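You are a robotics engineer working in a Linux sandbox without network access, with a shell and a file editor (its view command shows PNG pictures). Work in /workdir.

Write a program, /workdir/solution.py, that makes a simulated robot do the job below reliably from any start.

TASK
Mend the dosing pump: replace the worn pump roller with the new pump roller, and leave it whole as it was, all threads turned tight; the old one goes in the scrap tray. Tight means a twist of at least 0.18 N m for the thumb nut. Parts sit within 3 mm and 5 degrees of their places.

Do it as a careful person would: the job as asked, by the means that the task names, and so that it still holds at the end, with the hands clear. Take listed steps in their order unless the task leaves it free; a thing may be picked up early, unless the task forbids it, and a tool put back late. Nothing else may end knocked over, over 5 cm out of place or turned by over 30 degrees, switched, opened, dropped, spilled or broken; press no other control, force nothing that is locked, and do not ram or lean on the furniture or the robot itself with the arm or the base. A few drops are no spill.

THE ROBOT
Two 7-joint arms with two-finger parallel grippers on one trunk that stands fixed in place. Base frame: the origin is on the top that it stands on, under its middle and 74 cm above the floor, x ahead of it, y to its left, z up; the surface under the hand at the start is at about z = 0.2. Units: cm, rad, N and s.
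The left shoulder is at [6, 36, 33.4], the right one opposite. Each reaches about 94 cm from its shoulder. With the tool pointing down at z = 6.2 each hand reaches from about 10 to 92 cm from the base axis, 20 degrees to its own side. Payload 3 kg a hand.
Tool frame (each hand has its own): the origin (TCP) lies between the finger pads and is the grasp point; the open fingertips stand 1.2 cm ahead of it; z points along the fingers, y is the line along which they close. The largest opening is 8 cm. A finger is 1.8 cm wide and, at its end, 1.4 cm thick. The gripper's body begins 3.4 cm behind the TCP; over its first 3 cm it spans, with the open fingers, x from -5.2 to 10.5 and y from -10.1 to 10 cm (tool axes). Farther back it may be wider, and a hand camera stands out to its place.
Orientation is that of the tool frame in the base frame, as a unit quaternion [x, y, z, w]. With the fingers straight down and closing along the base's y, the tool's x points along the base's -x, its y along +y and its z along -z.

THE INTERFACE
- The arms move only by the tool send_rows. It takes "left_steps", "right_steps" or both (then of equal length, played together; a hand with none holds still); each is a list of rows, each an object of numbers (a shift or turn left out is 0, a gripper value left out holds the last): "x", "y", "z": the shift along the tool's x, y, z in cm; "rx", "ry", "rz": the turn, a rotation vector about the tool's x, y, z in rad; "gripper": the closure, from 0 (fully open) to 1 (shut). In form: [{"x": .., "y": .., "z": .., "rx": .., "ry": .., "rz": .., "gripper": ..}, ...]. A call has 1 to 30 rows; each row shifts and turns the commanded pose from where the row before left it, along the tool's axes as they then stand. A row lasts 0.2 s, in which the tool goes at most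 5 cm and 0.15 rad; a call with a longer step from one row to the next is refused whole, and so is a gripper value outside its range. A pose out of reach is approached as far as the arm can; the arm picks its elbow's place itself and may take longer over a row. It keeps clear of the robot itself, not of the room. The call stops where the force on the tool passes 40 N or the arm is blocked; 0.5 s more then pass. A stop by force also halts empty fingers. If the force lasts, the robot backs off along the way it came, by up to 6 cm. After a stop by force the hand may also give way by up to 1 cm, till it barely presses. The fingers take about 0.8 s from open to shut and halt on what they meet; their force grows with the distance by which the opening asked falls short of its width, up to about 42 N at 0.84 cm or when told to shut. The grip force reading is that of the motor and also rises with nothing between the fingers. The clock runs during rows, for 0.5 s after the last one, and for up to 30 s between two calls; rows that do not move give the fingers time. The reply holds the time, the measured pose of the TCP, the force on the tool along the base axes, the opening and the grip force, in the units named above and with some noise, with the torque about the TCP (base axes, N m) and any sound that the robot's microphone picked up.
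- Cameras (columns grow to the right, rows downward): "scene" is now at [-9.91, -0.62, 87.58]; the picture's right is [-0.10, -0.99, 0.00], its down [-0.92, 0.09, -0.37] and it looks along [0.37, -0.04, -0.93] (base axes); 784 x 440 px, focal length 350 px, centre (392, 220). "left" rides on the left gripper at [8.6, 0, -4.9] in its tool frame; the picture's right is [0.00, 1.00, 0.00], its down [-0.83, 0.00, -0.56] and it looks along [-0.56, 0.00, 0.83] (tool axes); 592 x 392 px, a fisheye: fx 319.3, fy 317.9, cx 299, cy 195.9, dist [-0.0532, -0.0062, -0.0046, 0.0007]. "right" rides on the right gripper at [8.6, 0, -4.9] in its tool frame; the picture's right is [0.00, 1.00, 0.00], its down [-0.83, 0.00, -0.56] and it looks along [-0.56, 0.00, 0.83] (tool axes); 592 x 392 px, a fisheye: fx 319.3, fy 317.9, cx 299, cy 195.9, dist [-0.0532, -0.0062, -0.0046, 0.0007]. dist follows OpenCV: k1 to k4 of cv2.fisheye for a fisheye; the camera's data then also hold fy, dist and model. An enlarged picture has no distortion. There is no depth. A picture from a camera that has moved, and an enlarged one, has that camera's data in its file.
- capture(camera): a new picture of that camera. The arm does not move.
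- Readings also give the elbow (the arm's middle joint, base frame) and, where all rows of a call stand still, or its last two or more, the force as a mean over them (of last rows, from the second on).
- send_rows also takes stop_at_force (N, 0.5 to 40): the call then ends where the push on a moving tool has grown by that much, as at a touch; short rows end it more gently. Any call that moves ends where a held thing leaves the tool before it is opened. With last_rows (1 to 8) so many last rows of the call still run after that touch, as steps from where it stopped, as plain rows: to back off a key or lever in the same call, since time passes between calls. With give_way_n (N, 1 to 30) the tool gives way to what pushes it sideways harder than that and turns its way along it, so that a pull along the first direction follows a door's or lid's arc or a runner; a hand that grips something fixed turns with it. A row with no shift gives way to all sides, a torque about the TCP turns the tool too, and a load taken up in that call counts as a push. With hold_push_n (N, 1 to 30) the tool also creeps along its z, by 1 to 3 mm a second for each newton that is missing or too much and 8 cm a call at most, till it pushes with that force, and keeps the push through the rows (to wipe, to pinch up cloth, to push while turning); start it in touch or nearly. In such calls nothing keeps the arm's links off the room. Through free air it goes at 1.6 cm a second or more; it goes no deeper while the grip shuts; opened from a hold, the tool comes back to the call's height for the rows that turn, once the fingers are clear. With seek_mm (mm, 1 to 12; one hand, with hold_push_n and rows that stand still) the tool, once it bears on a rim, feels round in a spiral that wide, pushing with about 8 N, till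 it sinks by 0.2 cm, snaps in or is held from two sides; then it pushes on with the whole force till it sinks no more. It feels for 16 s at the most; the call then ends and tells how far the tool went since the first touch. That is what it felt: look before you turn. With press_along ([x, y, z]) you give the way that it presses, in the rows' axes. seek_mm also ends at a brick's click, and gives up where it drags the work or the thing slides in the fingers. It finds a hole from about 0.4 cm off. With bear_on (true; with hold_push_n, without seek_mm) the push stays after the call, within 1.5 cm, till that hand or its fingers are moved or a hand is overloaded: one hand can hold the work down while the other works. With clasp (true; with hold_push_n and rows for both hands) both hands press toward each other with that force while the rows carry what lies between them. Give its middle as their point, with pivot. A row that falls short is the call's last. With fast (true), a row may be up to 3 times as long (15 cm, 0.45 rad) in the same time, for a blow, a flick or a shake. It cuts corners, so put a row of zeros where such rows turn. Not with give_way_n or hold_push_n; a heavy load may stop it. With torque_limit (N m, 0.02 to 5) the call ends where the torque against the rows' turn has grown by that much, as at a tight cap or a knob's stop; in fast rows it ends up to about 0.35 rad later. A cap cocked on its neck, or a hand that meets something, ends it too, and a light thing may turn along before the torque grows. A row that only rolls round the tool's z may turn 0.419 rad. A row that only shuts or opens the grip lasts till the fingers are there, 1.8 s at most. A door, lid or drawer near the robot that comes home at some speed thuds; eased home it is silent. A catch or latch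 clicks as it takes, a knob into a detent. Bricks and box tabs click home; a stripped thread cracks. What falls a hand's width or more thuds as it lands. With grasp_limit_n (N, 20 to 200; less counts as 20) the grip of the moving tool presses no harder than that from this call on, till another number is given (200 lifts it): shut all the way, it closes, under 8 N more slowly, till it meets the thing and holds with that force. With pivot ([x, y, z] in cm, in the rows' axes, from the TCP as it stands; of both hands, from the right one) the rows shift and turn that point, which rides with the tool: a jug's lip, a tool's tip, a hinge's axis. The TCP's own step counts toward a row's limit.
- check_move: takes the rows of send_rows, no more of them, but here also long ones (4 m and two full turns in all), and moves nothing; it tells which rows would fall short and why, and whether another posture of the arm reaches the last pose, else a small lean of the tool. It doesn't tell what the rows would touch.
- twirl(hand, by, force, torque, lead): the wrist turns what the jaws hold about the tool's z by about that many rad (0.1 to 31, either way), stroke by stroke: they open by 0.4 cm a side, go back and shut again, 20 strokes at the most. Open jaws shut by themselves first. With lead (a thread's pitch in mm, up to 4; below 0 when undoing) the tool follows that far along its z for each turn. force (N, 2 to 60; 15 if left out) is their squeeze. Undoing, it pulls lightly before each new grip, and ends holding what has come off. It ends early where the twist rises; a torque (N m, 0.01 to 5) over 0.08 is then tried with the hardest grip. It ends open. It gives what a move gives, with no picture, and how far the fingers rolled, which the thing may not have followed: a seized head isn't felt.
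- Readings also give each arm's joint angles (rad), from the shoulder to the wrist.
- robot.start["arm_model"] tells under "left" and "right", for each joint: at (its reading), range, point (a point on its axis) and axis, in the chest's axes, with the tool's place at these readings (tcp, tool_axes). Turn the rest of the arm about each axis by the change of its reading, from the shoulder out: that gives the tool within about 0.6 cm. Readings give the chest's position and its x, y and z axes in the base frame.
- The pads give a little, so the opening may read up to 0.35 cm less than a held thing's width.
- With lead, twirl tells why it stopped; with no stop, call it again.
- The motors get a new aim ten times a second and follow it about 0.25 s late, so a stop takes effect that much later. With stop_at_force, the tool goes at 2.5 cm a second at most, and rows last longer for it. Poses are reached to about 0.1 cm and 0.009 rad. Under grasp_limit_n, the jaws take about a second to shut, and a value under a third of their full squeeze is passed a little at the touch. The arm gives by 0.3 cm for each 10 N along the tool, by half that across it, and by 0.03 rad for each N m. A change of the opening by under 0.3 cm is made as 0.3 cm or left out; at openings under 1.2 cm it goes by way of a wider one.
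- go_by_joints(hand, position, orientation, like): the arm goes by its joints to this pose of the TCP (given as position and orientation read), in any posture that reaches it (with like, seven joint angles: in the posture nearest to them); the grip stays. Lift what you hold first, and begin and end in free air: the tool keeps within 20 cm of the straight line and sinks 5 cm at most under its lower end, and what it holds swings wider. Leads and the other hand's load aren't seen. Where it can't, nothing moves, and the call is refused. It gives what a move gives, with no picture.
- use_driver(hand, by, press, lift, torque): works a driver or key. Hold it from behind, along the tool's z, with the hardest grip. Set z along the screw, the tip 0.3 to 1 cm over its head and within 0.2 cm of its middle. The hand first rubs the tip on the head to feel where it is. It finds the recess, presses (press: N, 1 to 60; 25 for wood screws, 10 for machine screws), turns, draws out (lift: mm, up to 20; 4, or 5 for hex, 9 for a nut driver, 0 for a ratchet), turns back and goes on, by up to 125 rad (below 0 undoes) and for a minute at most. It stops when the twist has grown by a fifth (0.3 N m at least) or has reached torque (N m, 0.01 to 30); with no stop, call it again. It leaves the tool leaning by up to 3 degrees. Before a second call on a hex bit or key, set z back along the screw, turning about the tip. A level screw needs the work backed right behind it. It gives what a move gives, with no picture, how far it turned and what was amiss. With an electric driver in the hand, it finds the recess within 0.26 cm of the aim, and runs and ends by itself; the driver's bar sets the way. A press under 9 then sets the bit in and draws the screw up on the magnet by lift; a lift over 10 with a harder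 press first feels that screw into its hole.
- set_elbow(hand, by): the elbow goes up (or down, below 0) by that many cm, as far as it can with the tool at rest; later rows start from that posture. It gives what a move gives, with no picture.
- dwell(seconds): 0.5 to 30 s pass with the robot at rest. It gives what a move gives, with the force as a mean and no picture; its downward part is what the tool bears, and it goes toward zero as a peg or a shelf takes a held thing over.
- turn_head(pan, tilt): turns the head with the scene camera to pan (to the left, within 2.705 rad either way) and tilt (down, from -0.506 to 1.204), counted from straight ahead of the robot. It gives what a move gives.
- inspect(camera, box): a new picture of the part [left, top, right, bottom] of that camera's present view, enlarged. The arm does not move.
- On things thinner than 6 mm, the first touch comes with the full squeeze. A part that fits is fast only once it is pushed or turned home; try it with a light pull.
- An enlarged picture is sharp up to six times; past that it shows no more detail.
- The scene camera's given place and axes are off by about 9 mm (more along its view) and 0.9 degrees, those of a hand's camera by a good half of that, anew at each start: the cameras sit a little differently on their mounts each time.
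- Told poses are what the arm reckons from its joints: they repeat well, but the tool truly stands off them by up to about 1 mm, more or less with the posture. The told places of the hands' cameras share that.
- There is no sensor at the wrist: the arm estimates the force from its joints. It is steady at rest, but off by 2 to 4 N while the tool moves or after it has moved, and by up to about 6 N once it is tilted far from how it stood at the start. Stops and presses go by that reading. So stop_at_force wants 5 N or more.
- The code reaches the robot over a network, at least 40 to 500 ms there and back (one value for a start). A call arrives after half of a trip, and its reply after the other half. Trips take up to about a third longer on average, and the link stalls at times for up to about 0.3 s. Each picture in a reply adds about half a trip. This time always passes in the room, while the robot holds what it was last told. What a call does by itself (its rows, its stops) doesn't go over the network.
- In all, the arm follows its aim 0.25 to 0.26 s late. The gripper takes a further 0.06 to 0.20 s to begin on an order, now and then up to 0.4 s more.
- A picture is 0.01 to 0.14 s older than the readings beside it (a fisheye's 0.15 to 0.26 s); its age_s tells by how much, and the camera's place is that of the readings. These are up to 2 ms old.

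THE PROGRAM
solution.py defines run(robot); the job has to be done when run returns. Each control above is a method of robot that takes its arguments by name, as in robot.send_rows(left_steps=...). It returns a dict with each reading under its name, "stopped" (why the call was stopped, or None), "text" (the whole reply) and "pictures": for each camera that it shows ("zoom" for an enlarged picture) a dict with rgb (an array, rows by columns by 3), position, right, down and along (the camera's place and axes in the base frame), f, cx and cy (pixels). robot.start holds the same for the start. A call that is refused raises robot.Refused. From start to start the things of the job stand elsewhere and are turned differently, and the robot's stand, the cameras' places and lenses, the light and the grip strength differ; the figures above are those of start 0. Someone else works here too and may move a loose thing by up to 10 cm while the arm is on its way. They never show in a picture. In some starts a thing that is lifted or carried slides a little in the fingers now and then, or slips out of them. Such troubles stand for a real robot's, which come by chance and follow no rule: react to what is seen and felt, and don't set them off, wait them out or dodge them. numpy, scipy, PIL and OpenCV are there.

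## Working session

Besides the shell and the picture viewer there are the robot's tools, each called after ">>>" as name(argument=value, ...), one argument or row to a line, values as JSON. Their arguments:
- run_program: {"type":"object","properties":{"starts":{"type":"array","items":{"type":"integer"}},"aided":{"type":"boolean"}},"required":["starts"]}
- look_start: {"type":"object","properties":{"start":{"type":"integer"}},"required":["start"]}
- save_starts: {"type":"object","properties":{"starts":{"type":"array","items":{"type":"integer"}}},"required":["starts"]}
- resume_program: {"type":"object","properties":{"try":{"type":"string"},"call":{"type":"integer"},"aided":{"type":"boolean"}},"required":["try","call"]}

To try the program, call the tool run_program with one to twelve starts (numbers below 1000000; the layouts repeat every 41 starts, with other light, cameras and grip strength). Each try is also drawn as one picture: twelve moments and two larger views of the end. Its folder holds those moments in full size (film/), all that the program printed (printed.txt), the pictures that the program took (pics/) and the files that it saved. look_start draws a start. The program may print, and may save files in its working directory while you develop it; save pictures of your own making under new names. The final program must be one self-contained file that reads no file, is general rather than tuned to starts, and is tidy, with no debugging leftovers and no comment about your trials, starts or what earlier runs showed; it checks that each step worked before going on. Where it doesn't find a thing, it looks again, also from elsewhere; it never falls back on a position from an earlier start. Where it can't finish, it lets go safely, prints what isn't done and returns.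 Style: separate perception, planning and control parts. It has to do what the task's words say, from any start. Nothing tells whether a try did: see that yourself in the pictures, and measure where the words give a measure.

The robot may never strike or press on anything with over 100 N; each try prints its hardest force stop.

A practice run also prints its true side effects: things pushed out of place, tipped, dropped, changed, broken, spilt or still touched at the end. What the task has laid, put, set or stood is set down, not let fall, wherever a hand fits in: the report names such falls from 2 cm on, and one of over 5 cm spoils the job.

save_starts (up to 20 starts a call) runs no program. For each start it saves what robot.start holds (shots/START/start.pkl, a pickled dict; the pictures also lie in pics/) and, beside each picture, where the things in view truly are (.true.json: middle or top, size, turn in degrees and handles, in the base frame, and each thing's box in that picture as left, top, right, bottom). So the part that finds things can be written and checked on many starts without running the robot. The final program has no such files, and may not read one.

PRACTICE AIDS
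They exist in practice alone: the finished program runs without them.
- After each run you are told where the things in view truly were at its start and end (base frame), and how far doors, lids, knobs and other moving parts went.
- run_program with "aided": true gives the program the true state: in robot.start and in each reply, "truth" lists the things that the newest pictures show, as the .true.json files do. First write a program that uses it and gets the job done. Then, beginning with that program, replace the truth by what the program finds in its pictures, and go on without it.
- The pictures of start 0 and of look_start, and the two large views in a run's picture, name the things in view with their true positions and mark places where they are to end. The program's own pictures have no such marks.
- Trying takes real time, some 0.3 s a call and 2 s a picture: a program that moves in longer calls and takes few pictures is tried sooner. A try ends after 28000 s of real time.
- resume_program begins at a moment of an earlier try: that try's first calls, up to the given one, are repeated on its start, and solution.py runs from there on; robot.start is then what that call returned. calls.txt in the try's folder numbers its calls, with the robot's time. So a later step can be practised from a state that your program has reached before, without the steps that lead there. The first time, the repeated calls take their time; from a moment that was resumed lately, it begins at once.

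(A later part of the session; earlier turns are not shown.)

View /tmp/s40b.png

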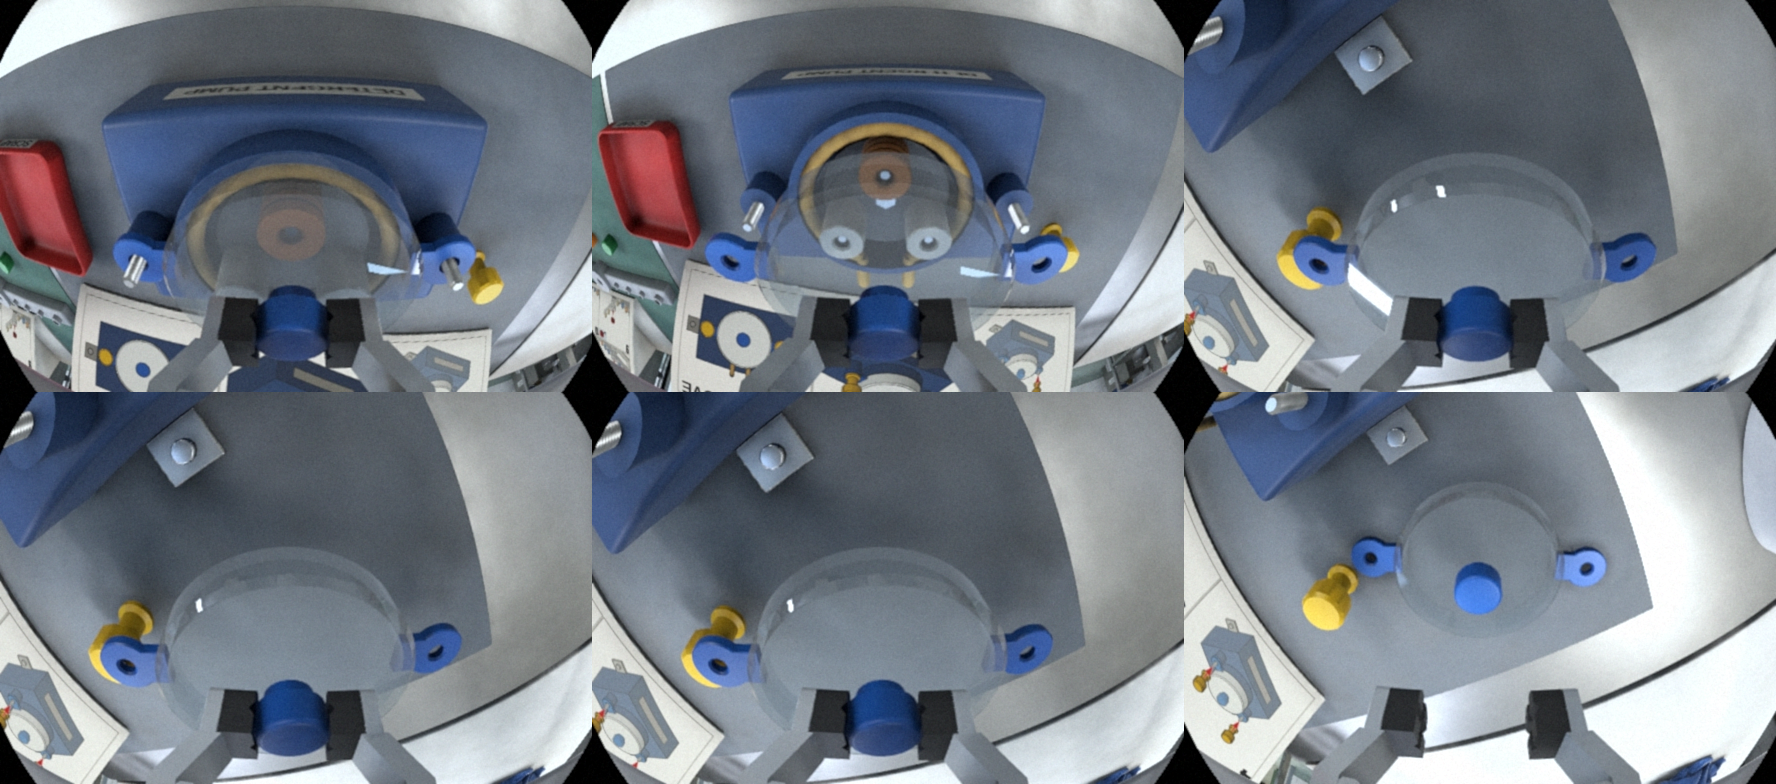

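View /tmp/s40c.png

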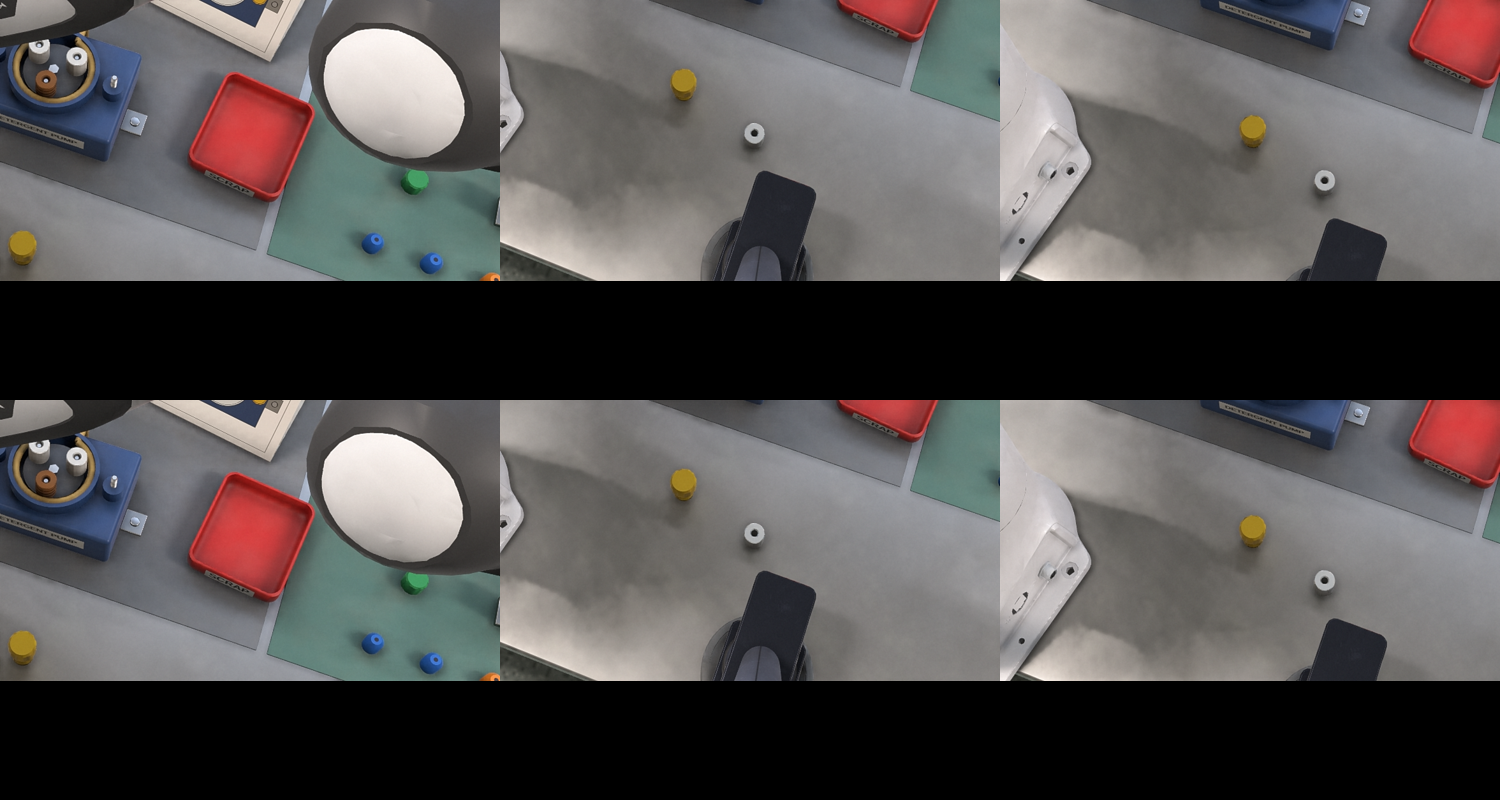

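```bash
cd /workdir && wc -l src/*.py && cat src/4_*.py
```

```text
  115 src/1_geometry.py
  120 src/2_models.py
  301 src/3_perception.py
  471 src/4_planning.py
  782 src/5_control.py
 1789 total
# ======================================================================================================
# Planning
# ======================================================================================================

FINGERS_DOWN = turn(y=np.pi)
SPINS = np.array(turned(np.eye(4), 24))
CAMERA_IN_HAND = np.array([[8.6, 0.0, -4.9]])
HOVER = 3.2                                    # a grasp or a set-down begins this far above its place
FINGER_ROOM = 1.2                              # the jaws open by this much more than a thing's width
ARM_MARGIN = 1.2                               # the robot keeps its own parts this far apart
EFFORT = np.array([0.2, 0.2, 0.2, 0.2, 0.5, 0.2, 0.2])  # what speaks against turning each joint by 1 rad
REST_POSTURE = np.array([0, -0.2, 0, 2.1, 0, 1.24, -0.8])
HEAD = np.array([-10.0, 0.0, 88.0])
CAMERA_POST = cylinder(6.0, 0, 70).moved(turn(y=-0.2))


def balls_in_box(low, high, radius):
    """Rows (x, y, z, radius) of overlapping balls that fill a box."""
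    lines = [np.linspace(a + radius, b - radius, int(np.ceil((b - a - 2.01 * radius) / (1.5 * radius))) + 1)
             for a, b in zip(low, high)]
    return np.array(list(product(*lines, [radius])))


def balls_along(start, end, radius):
    middles = np.linspace(start, end, int(norm(np.subtract(end, start)) / (0.8 * radius)) + 2)
    return np.column_stack([middles, np.full(len(middles), radius)])


HAND_BODY = np.concatenate([
    balls_in_box((-2.6, -10.4, -6.6), (2.6, 10.4, -3.4), 1.6),
    balls_in_box((-3.3, -10.9, -12.2), (3.3, 10.9, -5.6), 3.3),
    balls_in_box((-5.8, -2.2, -8.6), (-2.4, 2.2, -4.1), 1.3),
    balls_along((3.0, 0, -9.8), (8.0, 0, -7.5), 1.2), [(9.0, 0, -6.7, 2.5)]])
FINGER = np.concatenate([balls_in_box((-0.9, 0, -1.0), (0.9, 1.4, 1.2), 0.4),
                         balls_in_box((-1.0, 0.2, -3.4), (1.0, 2.6, -0.4), 1.0)])


def hand_balls(opening, load=None, held=None):
    """The hand in the tool frame, with the shape `load` at the pose `held` in it."""
    finger = FINGER + [0, opening / 2, 0, 0]
    balls = [HAND_BODY, finger, finger * [1, -1, 1, 1]]
    for solid in load.solids if load else []:
        for side in (-1, 1):
            rim = rounded_rectangle(side * solid.half[2], *solid.half[:2], solid.rounding)[::3]
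            balls.append(np.pad(transform(held @ solid.pose, rim), ((0, 0), (0, 1))))
    return np.concatenate(balls)


def angle_about(axis, start, end):
    return np.arctan2(np.cross(start, end) @ axis, (start * end).sum(-1) - (start @ axis) * (end @ axis))


def two_turns(first, second, start, end, branch):
    """The angles about two crossing axes that take `start` to `end`; NaN where there are none."""
    cos, normal = first @ second, np.cross(first, second)
    a = (cos * (start @ second) - end @ first) / (cos ** 2 - 1)
    b = (cos * (end @ first) - start @ second) / (cos ** 2 - 1)
    with np.errstate(invalid="ignore"):
        c = branch * np.sqrt((1 - a ** 2 - b ** 2 - 2 * a * b * cos) / (normal @ normal))
    between = np.outer(a, first) + np.outer(b, second) + np.outer(c, normal)
    return angle_about(first, between, end), angle_about(second, start, between)


class Arm:
    """The kinematics and the bulk of one arm."""

    def __init__(self, start, side):
        model = start["arm_model"][side]
        chest = make_pose(start["chest position"], np.transpose(start["chest axes"]))
        self.zero = np.array(model["at"])
        self.low, self.high = np.transpose(model["range"])
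        self.points = transform(chest, np.array(model["point"]))
        self.axes = unit(model["axis"] @ chest[:3, :3].T)
        self.tool_at_zero = chest @ make_pose(model["tcp"], Rotation.from_matrix(model["tool_axes"]).inv().as_matrix())
        self.shoulder, self.elbow, self.wrist = shoulder, elbow, wrist = self.points[1::2]
        foot = shoulder * [1, 1, 0]
        self.trunk = np.concatenate([balls_along(foot, foot - [8, 0, 0], 10), balls_along(foot, foot + 16 * UP, 9.2),
                                     balls_along(foot + 22 * UP, shoulder, 6.8)])
        flange, crown = transform(self.tool_at_zero, np.array([[0, 0, -14.0], [0, 0, -25.0]]))
        self.limbs = [
            (1, balls_along(shoulder - 7 * self.axes[1], shoulder + 7 * self.axes[1], 6.8)),
            (3, balls_along(shoulder, elbow, 7.5)),
            (4, balls_along(elbow - 6 * self.axes[3], elbow + 6 * self.axes[3], 6.5)),
            (4, balls_along(elbow, (elbow + wrist) / 2, 6.0)),
            (5, balls_along((elbow + 2 * wrist) / 3, wrist, 6.0)),
            (5, balls_along(wrist + 7.5 * self.axes[5], (wrist + elbow) / 2 + 4 * self.axes[5], 5.5)),
            (6, balls_along(flange, crown, 5.2)),
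            (7, balls_along(*transform(self.tool_at_zero, np.array([[0, -3.0, -13.0], [0, -6.0, -13.0]])), 3.8))]

    def spin(self, joint, by):
        return rotation(np.outer(np.nan_to_num(by), self.axes[joint]))

    def links(self, postures):
        """How each link, from the base to the hand, has moved from its place at `zero`."""
        moves = [np.eye(4)]
        for joint, point in enumerate(self.points):
            spin = self.spin(joint, postures[:, joint] - self.zero[joint])
            moves.append(moves[-1] @ make_pose(point - spin @ point, spin))
        return moves

    def tool(self, postures):
        return self.links(postures)[-1] @ self.tool_at_zero

    def balls(self, postures, hand, first_link=1):
        """The middles (posture, ball, 3) and the radii of the balls that make up the arm and the hand."""
        moves = self.links(postures)
        parts = [(moves[link], balls) for link, balls in self.limbs if link >= first_link]
        parts.append((moves[-1] @ self.tool_at_zero, hand))
        return (np.concatenate([transform(move, balls[:, :3]) for move, balls in parts], 1),
                np.concatenate([balls[:, 3] for _, balls in parts]))

    def postures(self, pose):
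        """The postures that reach the pose, for closely spaced angles of the last joint."""
        rolls = np.arange(self.low[6], self.high[6], 0.05) - self.zero[6]
        by7, wrist_branch, shoulder_branch = np.array(list(product(rolls, (-1, 1), (-1, 1)))).T
        unroll = self.spin(6, -by7)
        link6 = pose @ inv(self.tool_at_zero) @ make_pose(self.points[6] - unroll @ self.points[6], unroll)
        back = transform(inv(link6), self.shoulder[None])[:, 0] - self.wrist
        upper, lower = self.shoulder - self.elbow, self.wrist - self.elbow
        with np.errstate(invalid="ignore"):
            bend = np.arccos((upper @ upper + lower @ lower - (back ** 2).sum(1)) / (2 * norm(upper) * norm(lower)))
        bend_at_zero = angle_about(self.axes[3], lower, upper)
        by4 = bend_at_zero - np.sign(bend_at_zero) * bend
        by5, by6 = two_turns(*self.axes[4:6], unit(back), unit(upper @ self.spin(3, by4) - lower), wrist_branch)
        link3 = link6[:, :3, :3] @ inv(self.spin(3, by4) @ self.spin(4, by5) @ self.spin(5, by6))
        by1, by2 = two_turns(*self.axes[:2], self.axes[2], link3 @ self.axes[2], shoulder_branch)
        twist = inv(self.spin(0, by1) @ self.spin(1, by2)) @ link3
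        by3 = angle_about(self.axes[2], self.axes[3], twist @ self.axes[3])
        postures = self.zero + np.stack([by1, by2, by3, by4, by5, by6, by7], 1)
        postures = self.low + (postures[np.isfinite(postures).all(1)] - self.low) % (2 * np.pi)
        return postures[self.slack(postures).min(1) > 0.02]

    def slack(self, postures):
        return np.minimum(postures - self.low, self.high - postures)

    def strain(self, postures):
        """How awkward each posture is: joints near their ends, a twisted upper arm, the wrist at the shoulder."""
        return (8 * (np.maximum(0.5 - self.slack(postures), 0) ** 2).sum(1) + 0.5 * np.abs(postures[:, 2])
                + 25 * np.maximum(postures[:, 3] - 2.75, 0))

    def free_roll(self, posture, way):
        """How far the tool can roll this way about its z before the last joint comes within 1 rad of its end."""
        rises = way * self.axes[6] @ self.tool_at_zero[:3, 2] > 0
        return abs((self.high if rises else self.low)[6] - posture[6]) - 1

    def track(self, postures, poses):
        """The postures nearest to the given ones that reach the poses, or None if one falls short."""
        for _ in range(25):
            moves = self.links(postures)
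            tool = moves[-1] @ self.tool_at_zero
            error = np.hstack([(place_of(poses) - place_of(tool)) / 30, rotation_vector(poses @ inv(tool))])
            if np.abs(error).max() < 0.005:
                return postures
            axes = np.stack([move[:, :3, :3] @ axis for move, axis in zip(moves[1:], self.axes)], 1)
            points = np.concatenate([transform(move, point[None]) for move, point in zip(moves[1:], self.points)], 1)
            rates = np.concatenate([np.cross(axes, place_of(tool)[:, None] - points) / 30, axes], 2)
            step = (error[:, None] @ np.linalg.pinv(rates))[:, 0]
            postures = np.clip(postures + np.clip(step, -0.3, 0.3), self.low, self.high)
        return None


@dataclass
class Obstacles:
    """All that is in the way. Beyond `examined` cm from `middle`, tall things are taken to stand."""
    solids: list
    balls: np.ndarray
    middle: np.ndarray
    examined: float

    def to_things(self, points):
        flat = points.reshape(-1, 3)
        distances = [(cdist(flat, self.balls[:, :3]) - self.balls[:, 3]).min(1)]
        return np.min(distances + [solid.distance(flat) for solid in self.solids], 0).reshape(points.shape[:-1])

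    def distance(self, points):
        beyond = norm((points - self.middle)[..., :2], axis=-1) - self.examined
        return np.minimum(self.to_things(points), points[..., 2] - np.clip(2 * beyond, BENCH, 30))

    def room(self, balls, poses):
        return (self.distance(transform(poses, balls[:, :3])) - balls[:, 3]).min(-1)

    def admit(self, shape, pose):
        """Whether a thing can have this pose without being inside something else."""
        return ((shape is TRAY or self.to_things(shape.middle_at(pose)) > -0.45)
                and np.mean(self.to_things(transform(pose, shape.points)) < -0.2) < 0.1)

    def in_sight(self, points, eyes):
        """Whether nothing stands between each point and its eye."""
        ways = unit(eyes - points)
        return (self.to_things(np.linspace(points + ways, eyes - 5 * ways, 50)) > 0).all(0)


class Stance(NamedTuple):
    cost: float
    pose: np.ndarray                           # of the tool at work
    posture: np.ndarray                        # from which the tool goes there in a straight line


def raised(poses, by):
    """The tool poses moved up, as nearly as that goes without a shift along the jaws."""
    jaws = poses[..., :3, 1]
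    return make_pose(place_of(poses) + by * unit(UP - jaws * jaws[..., 2:]), poses[..., :3, :3])


def between(start, end, step):
    return np.linspace(start, end, int(np.abs(end - start).max() / step) + 2)


@dataclass
class Planner:
    """Plans for one arm, from its present posture and with the hand as it now is."""
    arm: Arm
    posture: np.ndarray
    hand: np.ndarray
    obstacles: Obstacles
    missed: np.ndarray                         # postures that the arm has failed to get to

    def room(self, postures, hand):
        """The least distance of the arm from everything, its own trunk included, at each posture."""
        middles, radii = self.arm.balls(postures, hand, first_link=4)
        moves = self.arm.links(postures)
        own = [(moves[0], self.arm.trunk)] + [(moves[link], balls) for link, balls in self.arm.limbs[:2]]
        rooms = [(self.obstacles.distance(middles) - radii).min(1)]
        for (move, balls), first_link in zip(own, (5, 5, 6)):
            outer, outer_radii = self.arm.balls(postures, HAND_BODY, first_link)
            gaps = cdist(transform(inv(move), outer).reshape(-1, 3), balls[:, :3]) - balls[:, 3] - ARM_MARGIN
            rooms.append((gaps.min(1).reshape(len(postures), -1) - outer_radii).min(1))
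        return np.min(rooms, 0)

    def stance(self, poses, hand, hover=0.0, least_room=0.05, costs=0.0, choice=12):
        """The best of the tool poses that the arm reaches, from `hover` above; None if there is none."""
        clear = (transform(poses, hand[:, :3])[..., 2] - hand[:, 3]).min(1) > BENCH + least_room
        poses, costs = poses[clear], np.broadcast_to(costs, len(clear))[clear]
        if not clear.any():
            return None
        rooms = np.min([self.obstacles.room(hand, raised(poses, by)) for by in {0, hover / 2, hover}], 0)
        here = self.arm.tool(self.posture[None])[0]
        costs = (costs + 1.5 * np.maximum(2.5 - self.obstacles.room(HAND_BODY, poses), 0)
                 + 2 * np.maximum(1 - rooms, 0) + 10 * np.maximum(0.1 - rooms, 0))
        order = np.argsort(costs + 0.2 * norm(rotation_vector(poses @ inv(here)), axis=1))
        options = (self.reach(poses[i], hover, costs[i]) for i in order if rooms[i] > least_room)
        return min(islice(filter(None, options), choice), key=lambda stance: stance.cost, default=None)

    def reach(self, pose, hover, cost):
        """The stance for one tool pose, in the best posture that has room; None if there is none."""
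        at_work = self.arm.postures(pose)
        above = self.arm.postures(raised(pose, hover)) if hover and len(at_work) else at_work
        gaps = cdist(above, at_work)
        near = gaps.min(1, initial=np.inf) < 0.5
        if not near.any():
            return None
        above, at_work = above[near], at_work[gaps[near].argmin(1)]
        costs = (cost + np.maximum(self.arm.strain(above), self.arm.strain(at_work)) + norm(above - at_work, axis=1)
                 + np.abs(above - self.posture) @ EFFORT
                 + sum((cdist(above[:, :joints], self.missed[:, :joints]) < 0.6).sum(1) for joints in (6, 7)))
        for best in np.split(costs.argsort()[::3], [4, 16]):
            if len(best):
                rooms = self.room(np.concatenate([above[best], at_work[best]]), HAND_BODY).reshape(2, -1).min(0)
                totals = np.where(rooms > 0.05, costs[best] + np.maximum(3 - rooms, 0), np.inf)
                if totals.min() < np.inf:
                    return Stance(totals.min(), pose, above[best[totals.argmin()]])
        return None

    def passage_test(self, goal, margin):
        """A test for paths to the goal: they keep the margin, or what room there is near their ends."""
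        ends = np.array([self.posture, goal])
        at_ends = self.room(ends, self.hand) - 0.3

        def is_free(postures):
            needed = np.minimum((at_ends + 3 * cdist(postures, ends)).min(1), margin)
            return (self.room(postures, self.hand) > needed).all()
        return is_free

    def straight_way(self, goal):
        """Tool poses that go up, across and down to the goal posture, as low as is safe; or None."""
        is_free = self.passage_test(goal, 1.2)
        start, end = place_of(self.arm.tool(np.array([self.posture, goal])))
        count = int(max(norm(end - start), np.abs(goal - self.posture).max() / 0.07)) + 2
        crossing = np.linspace(self.posture, goal, count)
        for rise in (0, 1, 2, 4, 6, 9, 13, 18):
            over = [np.append(point[:2], max(start[2], end[2]) + rise) for point in (start, end)]
            climb, descent = between(start, over[0], 1.0), between(over[1], end, 1.0)
            guesses = np.pad(crossing, ((len(climb), len(descent)), (0, 0)), "edge")
            poses = make_pose(np.concatenate([climb, np.linspace(*over, count), descent]),
                              self.arm.tool(guesses)[:, :3, :3])
            postures = self.arm.track(guesses, poses)
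            if postures is None or np.abs(np.diff(postures, axis=0)).max() > 0.2:
                return None
            if is_free(postures):
                return poses
        return None

    def joint_way(self, goal, rise, random):
        """Postures that lead to the goal by free, even turns of the joints (two random trees), if any do.

        The tool goes no more than `rise` cm above the higher end of the way.
        """
        is_free = self.passage_test(goal, 2.0)
        ceiling = self.arm.tool(np.array([self.posture, goal]))[:, 2, 3].max() + rise

        def joined(start, end):
            return (self.arm.tool(between(start, end, 0.25))[:, 2, 3].max() < ceiling
                    and all(is_free(between(start, end, step)) for step in (0.25, 0.03)))

        trees = [[[self.posture]], [[goal]]]
        way = [self.posture, goal] if joined(self.posture, goal) else None
        for attempt in range(50 * rise):
            if way:
                break
            tree, other = trees[attempt % 2], trees[1 - attempt % 2]
            branch = tree[random.integers(len(tree))]
            tip = np.clip(branch[-1] + random.normal(0, 0.3, 7), self.arm.low + 0.03, self.arm.high - 0.03)
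            if joined(branch[-1], tip):
                tree.append(branch + [tip])
                nearest = min(other, key=lambda branch: norm(branch[-1] - tip))
                if joined(tip, nearest[-1]):
                    way = (tree[-1] + nearest[::-1])[::-1 if attempt % 2 else 1]
        if not way:
            return []
        way = np.concatenate([between(start, end, 0.15) for start, end in zip(way, way[1:])])
        steps, at = [], 0
        while at < len(way) - 1:
            onward = next((i for i in range(len(way) - 1, at + 1, -1) if joined(way[at], way[i])), at + 1)
            steps.extend(between(way[at], way[onward], 0.6)[1:])
            at = onward
        return steps

    def viewpoint(self, point, heights, unlike=()):
        """A stance from which the hand's camera sees the point, from another side than the eyes `unlike`."""
        slants = [(0, np.eye(4))] + [(1.0, turn(y=lean)) for lean in (-0.3, 0.3)]
        options = list(product(enumerate(heights), (0, 4, -4), slants, SPINS))
        poses = np.array([make_pose(point) @ spin @ slant @ shift(aside, 0, height) @ FINGERS_DOWN
                          for (_, height), aside, (_, slant), spin in options])
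        costs = np.array([0.6 * rank + 0.2 * abs(aside) + cost for (rank, _), aside, (cost, _), _ in options])
        eyes = transform(poses, CAMERA_IN_HAND)[:, 0]
        directions = unit(eyes - point)
        good = self.obstacles.in_sight(point, eyes) & (directions[:, 2] > 0.65)
        for eye in unlike:
            costs += 10 * np.maximum(0.65 - norm(directions - unit(eye - point), axis=1), 0)
        return self.stance(poses[good], self.hand, least_room=0.8, costs=costs[good])

    def out_of_the_way(self, point):
        """A posture at rest that leaves the point to the other arm and to the head's view; None if it is left."""
        bearings = np.arange(self.arm.low[0] + 0.1, self.arm.high[0], 0.1)
        postures = REST_POSTURE + np.outer(bearings, np.eye(7)[0])
        postures = np.vstack([self.posture, postures[self.room(postures, HAND_BODY) > 2]])
        middles, radii = self.arm.balls(postures, HAND_BODY[::6])
        gaps = np.where(middles[..., 2] < 55, norm((middles - point)[..., :2], axis=-1) - radii, np.inf)
        off_sight = norm(np.cross(middles - point, unit(HEAD - point)), axis=-1) - radii
        costs = ((np.maximum(1 - np.minimum(gaps / 45, off_sight / 15), 0) ** 2).sum(1)
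                 + 0.5 * np.maximum(15 - gaps.min(1), 0) + 0.1 * np.abs(postures - self.posture).max(1))
        return postures[costs.argmin()] if costs.min() < costs[0] - 0.15 else None


def symmetries(shape):
    """The turns that leave a thing as it is."""
    if shape is COVER:
        return np.eye(4)[None]
    flipped = [shift(z=shape.height) @ turn(y=np.pi) @ SPINS] if shape.reversible else []
    return np.concatenate([SPINS] + flipped)


def grips(shape):
    """Pairs of the tool's pose on a thing and the width between the jaws, best first."""
    from_above = shift(z=shape.grip) @ FINGERS_DOWN
    if shape is COVER:
        return [(spin @ from_above, shape.width) for spin in sorted(SPINS, key=lambda spin: abs(spin[0, 1]))]
    leaning = [from_above @ turn(y=lean) for lean in (0, -0.2, 0.2)]
    slanted = [shift(z=shape.waist) @ FINGERS_DOWN @ turn(y=side * slant) @ shift(z=-back)
               for slant in np.radians([20, 27, 35, 45, 55, 65, 90, 120])
               for back in (0.2, 0.6, (shape.grip - shape.waist) * abs(np.cos(slant))) for side in (-1, 1)]
    anyhow = [(shift(z=shape.height / 2) @ turn(y=np.pi / 2) @ turn(z=side * skew) @ turn(y=lean) @ shift(z=-0.5),
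               shape.height * np.sin(skew) + shape.width * abs(np.cos(skew)))
              for lean in (0, -0.45, 0.45) for skew in np.radians([90, 20, 160, 70, 110, 45, 135]) for side in (-1, 1)]
    return [(grip, shape.width) for grip in leaning + slanted] + anyhow


def sways(thing):
    """How the jaws may lean to one side as they shut; a small thing on the bench simply leans along."""
    loose = thing.shape is not COVER and thing.shape.middle_at(thing.pose)[2] < 3
    return np.array([turn(x=lean) for lean in ((0, -0.15, 0.15) if loose else (0,))])


class Places(NamedTuple):
    """Poses at which a thing may be put down, and what speaks against each."""
    poses: np.ndarray
    costs: np.ndarray


def attitudes(shape, lying=False):
    """The ways to set a thing down on a level top at the origin: upright or nearly, or else on its side along x."""
    if lying:
        poses = shape.rests[-1] @ symmetries(shape)[::3]
        return Places(poses, np.zeros(len(poses)))
    leans = {COVER: [0], NUT: [0, -0.15, 0.15]}.get(shape, [0, -0.17, 0.17, -0.35, 0.35])
    poses = np.concatenate([SPINS @ shift(z=abs(lean)) @ turn(y=lean) for lean in leans])
    return Places(poses, np.repeat(25 * np.abs(leans), len(SPINS)))


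def onward_grips(shape, lying):
    """The tool poses that take a thing on from such an attitude: from above, or so that it can be stood up."""
    if not lying:
        return SPINS @ grips(shape)[0][0]
    balls = hand_balls(shape.width + FINGER_ROOM)

    def above_ground(poses):
        return poses[(transform(poses, balls[:, :3])[..., 2] - balls[:, 3]).min(1) > 0.1]

    return np.concatenate([above_ground(attitudes(shape, lying).poses @ grip) for grip, width in grips(shape)
                           if width == shape.width and len(above_ground(attitudes(shape).poses @ grip))])


def spread_over(frames, places):
    """The places as they lie in each of the frames, which have costs of their own."""
    return Places((np.reshape(frames.poses, (-1, 1, 4, 4)) @ places.poses).reshape(-1, 4, 4),
                  np.add.outer(frames.costs, places.costs).ravel())


@dataclass(eq=False)
class Thing:
    name: str
    shape: Shape
    pose: np.ndarray = None                    # None while it is held or has to be looked for
    last: np.ndarray = None                    # the last pose that it was known to have


class Scene:
    """What is known of the things on the bench."""

    def __init__(self):
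        self.pump, self.leaflet = Thing("pump", PUMP), Thing("leaflet", LEAFLET)
        self.tray, self.cover = Thing("scrap tray", TRAY), Thing("cover", COVER)
        self.new_roller, self.worn_roller = Thing("new roller", NEW_ROLLER), Thing("worn roller", WORN_ROLLER)
        self.nuts = [Thing("first thumb nut", NUT), Thing("second thumb nut", NUT)]
        self.loose = [self.tray, self.cover, self.new_roller, self.worn_roller, *self.nuts]
        self.rotor = []                        # solids inside the pump
        self.examined = 38.0
        self.spots = self.bare = None          # points on the bench, and how far round each it was seen bare

    @property
    def middle(self):
        return place_of(self.pump.pose)

    def obstacles(self, balls, without=None):
        things = [thing for thing in [self.pump, self.leaflet, *self.loose] if thing.pose is not None]
        solids = [solid.moved(thing.pose) for thing in things if thing is not without for solid in thing.shape.solids]
        if self.leaflet.pose is None:
            return Obstacles([CAMERA_POST], balls, np.zeros(3), 0.0)
        return Obstacles(solids + self.rotor + [CAMERA_POST], balls, self.middle, self.examined)

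    def free_spots(self, thing, obstacles, arms):
        """Bare spots near the pump, off the arms' bases and in reach of the first arm, each with its cost."""
        size = thing.shape.radius
        room = obstacles.to_things(self.spots + 0.5 * UP) - size
        away = norm(self.spots - self.middle, axis=1)
        costs = (0.1 * away + 0.5 * np.maximum(5 - room, 0)
                 + 4 * np.maximum(1 - self.bare / size, 0) + 100 * (room < 0.1 * (9 - size) ** 2 - 1))
        reaches = cdist([arm.shoulder[:2] for arm in arms], self.spots[:, :2])
        costs += 0.5 * np.maximum(26 - reaches.min(0), 0) + 0.1 * np.maximum(38 - reaches[0], 0)
        costs += np.maximum(reaches[0] - 73, 0) + 0.5 * np.maximum(away - 24, 0)
        chosen = []
        for index in costs.argsort():
            if costs[index] < 100 and (norm(self.spots[chosen] - self.spots[index], axis=1) > 3.5).all():
                chosen.append(index)
                yield self.spots[index], costs[index]

    def in_tray(self, thing):
        offset = place_of(inv(self.tray.pose) @ make_pose(thing.shape.middle_at(thing.pose)))
        return (np.abs(offset) < [4.0, 4.7, 2.0]).all()
```

```bash
cd /workdir && cat src/1_*.py src/2_*.py
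```

```text
"""Mends the dosing pump: nuts and cover off, worn roller into the scrap tray, new roller in, pump closed again.

The file has five parts: geometry, models of the things, perception, planning and control.
Lengths are in cm, angles in rad; a pose is a 4 x 4 matrix, in the base frame unless said otherwise.
"""
from contextlib import suppress
from dataclasses import dataclass, field, replace
from functools import partial
from itertools import islice, product
from typing import NamedTuple

import cv2
import numpy as np
from numpy.lib.stride_tricks import sliding_window_view
from numpy.linalg import inv, norm
from scipy.interpolate import interp1d
from scipy.spatial.distance import cdist
from scipy.spatial.transform import Rotation, Slerp

# ======================================================================================================
# Geometry
# ======================================================================================================

UP = np.array([0.0, 0.0, 1.0])


def unit(vectors):
    return vectors / (norm(vectors, axis=-1, keepdims=True) + 1e-12)


def rotation(vectors):
    return Rotation.from_rotvec(vectors).as_matrix()


def rotation_vector(poses):
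    return Rotation.from_matrix(poses[..., :3, :3]).as_rotvec()


def make_pose(position, axes=np.eye(3)):
    pose = np.zeros(np.shape(axes)[:-2] + (4, 4))
    pose[..., :3, :3], pose[..., :3, 3], pose[..., 3, 3] = axes, position, 1
    return pose


def shift(x=0.0, y=0.0, z=0.0):
    return make_pose([x, y, z])


def turn(x=0.0, y=0.0, z=0.0):
    return make_pose(0, rotation([x, y, z]))


def place_of(poses):
    return poses[..., :3, 3]


def transform(poses, points):
    """The points (n, 3) as carried by a pose, or by each of several poses."""
    return points @ np.swapaxes(poses[..., :3, :3], -1, -2) + poses[..., None, :3, 3]


def lean_of(pose):
    return np.arccos(np.clip(pose[2, 2], -1, 1))


def evenly(count, whole=2 * np.pi):
    return np.arange(count) * whole / count


def lathe(*rings, y=0.0):
    """Points on circles (height, radius) round an upright axis."""
    round_about = np.stack([np.cos(evenly(36)), np.sin(evenly(36)), np.zeros(36)], 1)
    return np.concatenate([radius * round_about + [0, y, height] for height, radius in rings])


def rounded_rectangle(height, half_x, half_y, radius):
    corner = lathe((height, radius))
    return corner + np.sign(corner + 1e-9) * [half_x - radius, half_y - radius, 0]


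def grid(half_span, step):
    """A level square of points round the origin, with x along its columns and -y along its rows."""
    line = np.arange(-round(half_span / step), round(half_span / step) + 1) * step
    x, y = np.meshgrid(line, -line)
    return np.stack([x, y, np.zeros_like(x)], -1)


class Solid(NamedTuple):
    """A box with rounded upright edges; rounded all the way, it is a cylinder."""
    pose: np.ndarray
    half: np.ndarray
    rounding: float
    wall: float                                # if less than its half width, it is hollow

    def moved(self, pose):
        return self._replace(pose=pose @ self.pose)

    def distance(self, points):
        beyond = np.abs((points - place_of(self.pose)) @ self.pose[:3, :3]) - self.half
        aside = corner_distance(beyond[..., 0] + self.rounding, beyond[..., 1] + self.rounding) - self.rounding
        return corner_distance(np.maximum(aside, -aside - self.wall), beyond[..., 2])


def corner_distance(a, b):
    return np.sqrt(np.maximum(a, 0) ** 2 + np.maximum(b, 0) ** 2) + np.minimum(np.maximum(a, b), 0)


def box(half_x, half_y, foot, top, x=0.0, y=0.0, rounding=0.0, wall=np.inf):
    return Solid(shift(x, y, (foot + top) / 2), np.array([half_x, half_y, (top - foot) / 2]), rounding, wall)


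def cylinder(radius, foot, top, x=0.0, y=0.0, wall=np.inf):
    return box(radius, radius, foot, top, x, y, radius, wall)


# ======================================================================================================
# Models of the things
# ======================================================================================================

BENCH = 0.2                                    # height of the mat that the job stands on


def hue(*shares):
    """A colour, as a function that tells how much each pixel is of it, whatever the light."""
    def likeness(rgb):
        found = (rgb + 2) / (rgb + 2).sum(-1, keepdims=True)
        return np.clip(1.25 - norm(found - np.float32(shares), axis=-1) / 0.2, 0, 1)
    return likeness


def lightness(rgb):
    return 1.5 * np.log(rgb.sum(-1) + 60)


def warmth(rgb):
    return 2 * np.log((rgb[..., 0] + 30) / (rgb[..., 2] + 30))


YELLOW, BLUE = hue(0.52, 0.42, 0.06), hue(0.10, 0.28, 0.62)
BROWN, RED = hue(0.52, 0.30, 0.18), hue(0.72, 0.14, 0.14)
CREAM = warmth
PALE = lightness                               # may be lighter or darker than what lies behind it


@dataclass(eq=False)
class Shape:
    """What a thing looks like and how it is handled. Its origin is the middle of its foot."""
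    pieces: list                               # (colour, points): convex bodies that make up the outline
    solids: list                               # what the robot has to keep clear of
    rests: list                                # the poses that it takes on a level top at height 0
    grain: float                               # size of a pixel when searching for it
    circles: list = field(default_factory=list)  # (colour, points, +1 on an upper / -1 on a lower face)
    sure: float = 0.52                         # the score that nothing else reaches from close by
    width: float = 0.0                         # where the fingers take it
    waist: float = 0.0                         # height of the middle of what the fingers take
    grip: float = 0.0                          # height of the TCP when it is taken from above
    reversible: bool = False                   # the same either way up

    def __post_init__(self):
        points = np.concatenate([points for _, points in self.pieces])
        self.colours = list(dict.fromkeys(colour for colour, _ in self.pieces + [c[:2] for c in self.circles]))
        self.points = points
        self.height = np.ptp(points[:, 2])
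        self.middle = (points.min(0) + points.max(0)) / 2
        self.radius = norm(points - self.middle, axis=1).max()

    def middle_at(self, pose):
        return pose[:3, :3] @ self.middle + place_of(pose)

    def top_at(self, pose):
        return np.append(self.middle_at(pose)[:2], transform(pose, self.points)[:, 2].max())


def on_bench(point):
    return np.append(point[:2], BENCH)


def round_about(point):
    """The point and six more, a hand's span away all round it."""
    return [point, *(point + lathe((0, 18))[::6])]


def turned(pose, count, whole=2 * np.pi):
    return [turn(z=angle) @ pose for angle in evenly(count, whole)]


def roller_shape(colour, sure):
    return Shape(
        pieces=[(colour, lathe((0, 0.95), (0.05, 1.0), (2.15, 1.0), (2.2, 0.95)))],
        circles=[(PALE, lathe((1.1 + side * depth, radius)), side) for side in (-1, 1)
                 for depth, radius in ((0.97, 0.31), (1.1, 0.97))],
        solids=[cylinder(1.0, 0, 2.2)],
        rests=[np.eye(4)] + turned(shift(-1.1, 0, 1.0) @ turn(y=np.pi / 2), 12, np.pi),
        grain=0.1, sure=sure, width=2.0, waist=1.1, grip=2.4, reversible=True)


STUDS = [shift(0, 6, 7.1), shift(0, -6, 7.1)]  # the seats of the nuts and of the cover on the pump
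COVER_SEAT = shift(z=6.6)
ROTOR_TOP, STUD_TOP, PIN_CIRCLE = 5.6, 8.3, 2.2
PIN = cylinder(0.25, 0, 2.1)
TRAY_FLOOR = 0.35

NEW_ROLLER, WORN_ROLLER = roller_shape(PALE, 0.68), roller_shape(BROWN, 0.5)
NUT = Shape(
    pieces=[(YELLOW, lathe((0, 0.98), (0.34, 0.98))), (YELLOW, lathe((0.34, 0.65), (1.96, 0.65))),
            (YELLOW, lathe((1.96, 1.12), (2.11, 1.275), (3.45, 1.275), (3.6, 1.11)))],
    solids=[cylinder(0.98, 0, 3.6), cylinder(1.28, 2.0, 3.6)],
    rests=[np.eye(4), shift(z=3.6) @ turn(y=np.pi)] + turned(shift(-1.8, 0, 0.97) @ turn(y=1.44), 24),
    grain=0.14, width=2.52, waist=2.8, grip=3.1)
KNOB = (BLUE, lathe((2.3, 1.09), (3.45, 1.09), (3.56, 1.04), (3.6, 0.94)))
COVER = Shape(
    pieces=[KNOB] + [(BLUE, lathe((0, 1.2), (0.5, 1.2), y=y)) for y in (-6, 6)]
    + [(BLUE, np.array(list(product((-0.8, 0.8), (4.3 * side, 6 * side), (0, 0.5))))) for side in (-1, 1)],
    solids=[cylinder(4.35, 0, 2.0), box(1.2, 7.2, 0, 0.5, rounding=1.2), cylinder(1.1, 2.0, 3.6)],
    rests=turned(np.eye(4), 30, np.pi), grain=0.25, width=2.16, waist=3.0, grip=3.45)
PUMP = Shape(
    pieces=[(colour, transform(stud, points)) for stud in STUDS for colour, points in NUT.pieces]
    + [(BLUE, transform(COVER_SEAT, KNOB[1]))],
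    solids=[box(5.0, 7.3, 0, 5.0, rounding=0.4), box(1.5, 9.8, -1, 0.7), box(1.5, 1.7, 0, 6.7, x=5.3),
            cylinder(4.35, 0, ROTOR_TOP), cylinder(4.35, 0, 6.6, wall=1.1)]
    + [cylinder(radius, 0, top, y=y) for y in (-6, 6) for radius, top in ((0.9, 6.6), (0.3, STUD_TOP))],
    rests=turned(np.eye(4), 36, np.pi), grain=0.3)
TRAY = Shape(
    pieces=[(RED, np.concatenate([rounded_rectangle(0, 4.3, 5.05, 1.0), rounded_rectangle(2.1, 4.65, 5.4, 1.2)]))],
    solids=[box(4.3, 5.05, 0, TRAY_FLOOR, rounding=1.0), box(4.65, 5.4, 0, 2.2, rounding=1.0, wall=0.5)],
    rests=turned(np.eye(4), 24, np.pi), grain=0.35)
BOARD = turn(y=0.52)                           # a leaflet is a board that leans back from its lower edge
SHEET, HEM = (transform(BOARD, np.array(list(product([0], (-21, 21), (0, top))))) for top in (30.5, 5))
LEAFLET = Shape(
    pieces=[(CREAM, SHEET), (PALE, SHEET)],
    solids=[box(3.5, 21.5, 0, 31, x=3).moved(BOARD), box(5, 21.5, 0, 16, x=15)],
    rests=turned(np.eye(4), 120), grain=0.5)
LEAFLET_HEM = Shape(pieces=[(CREAM, HEM), (PALE, HEM)], solids=[], rests=[], grain=0.3)
```

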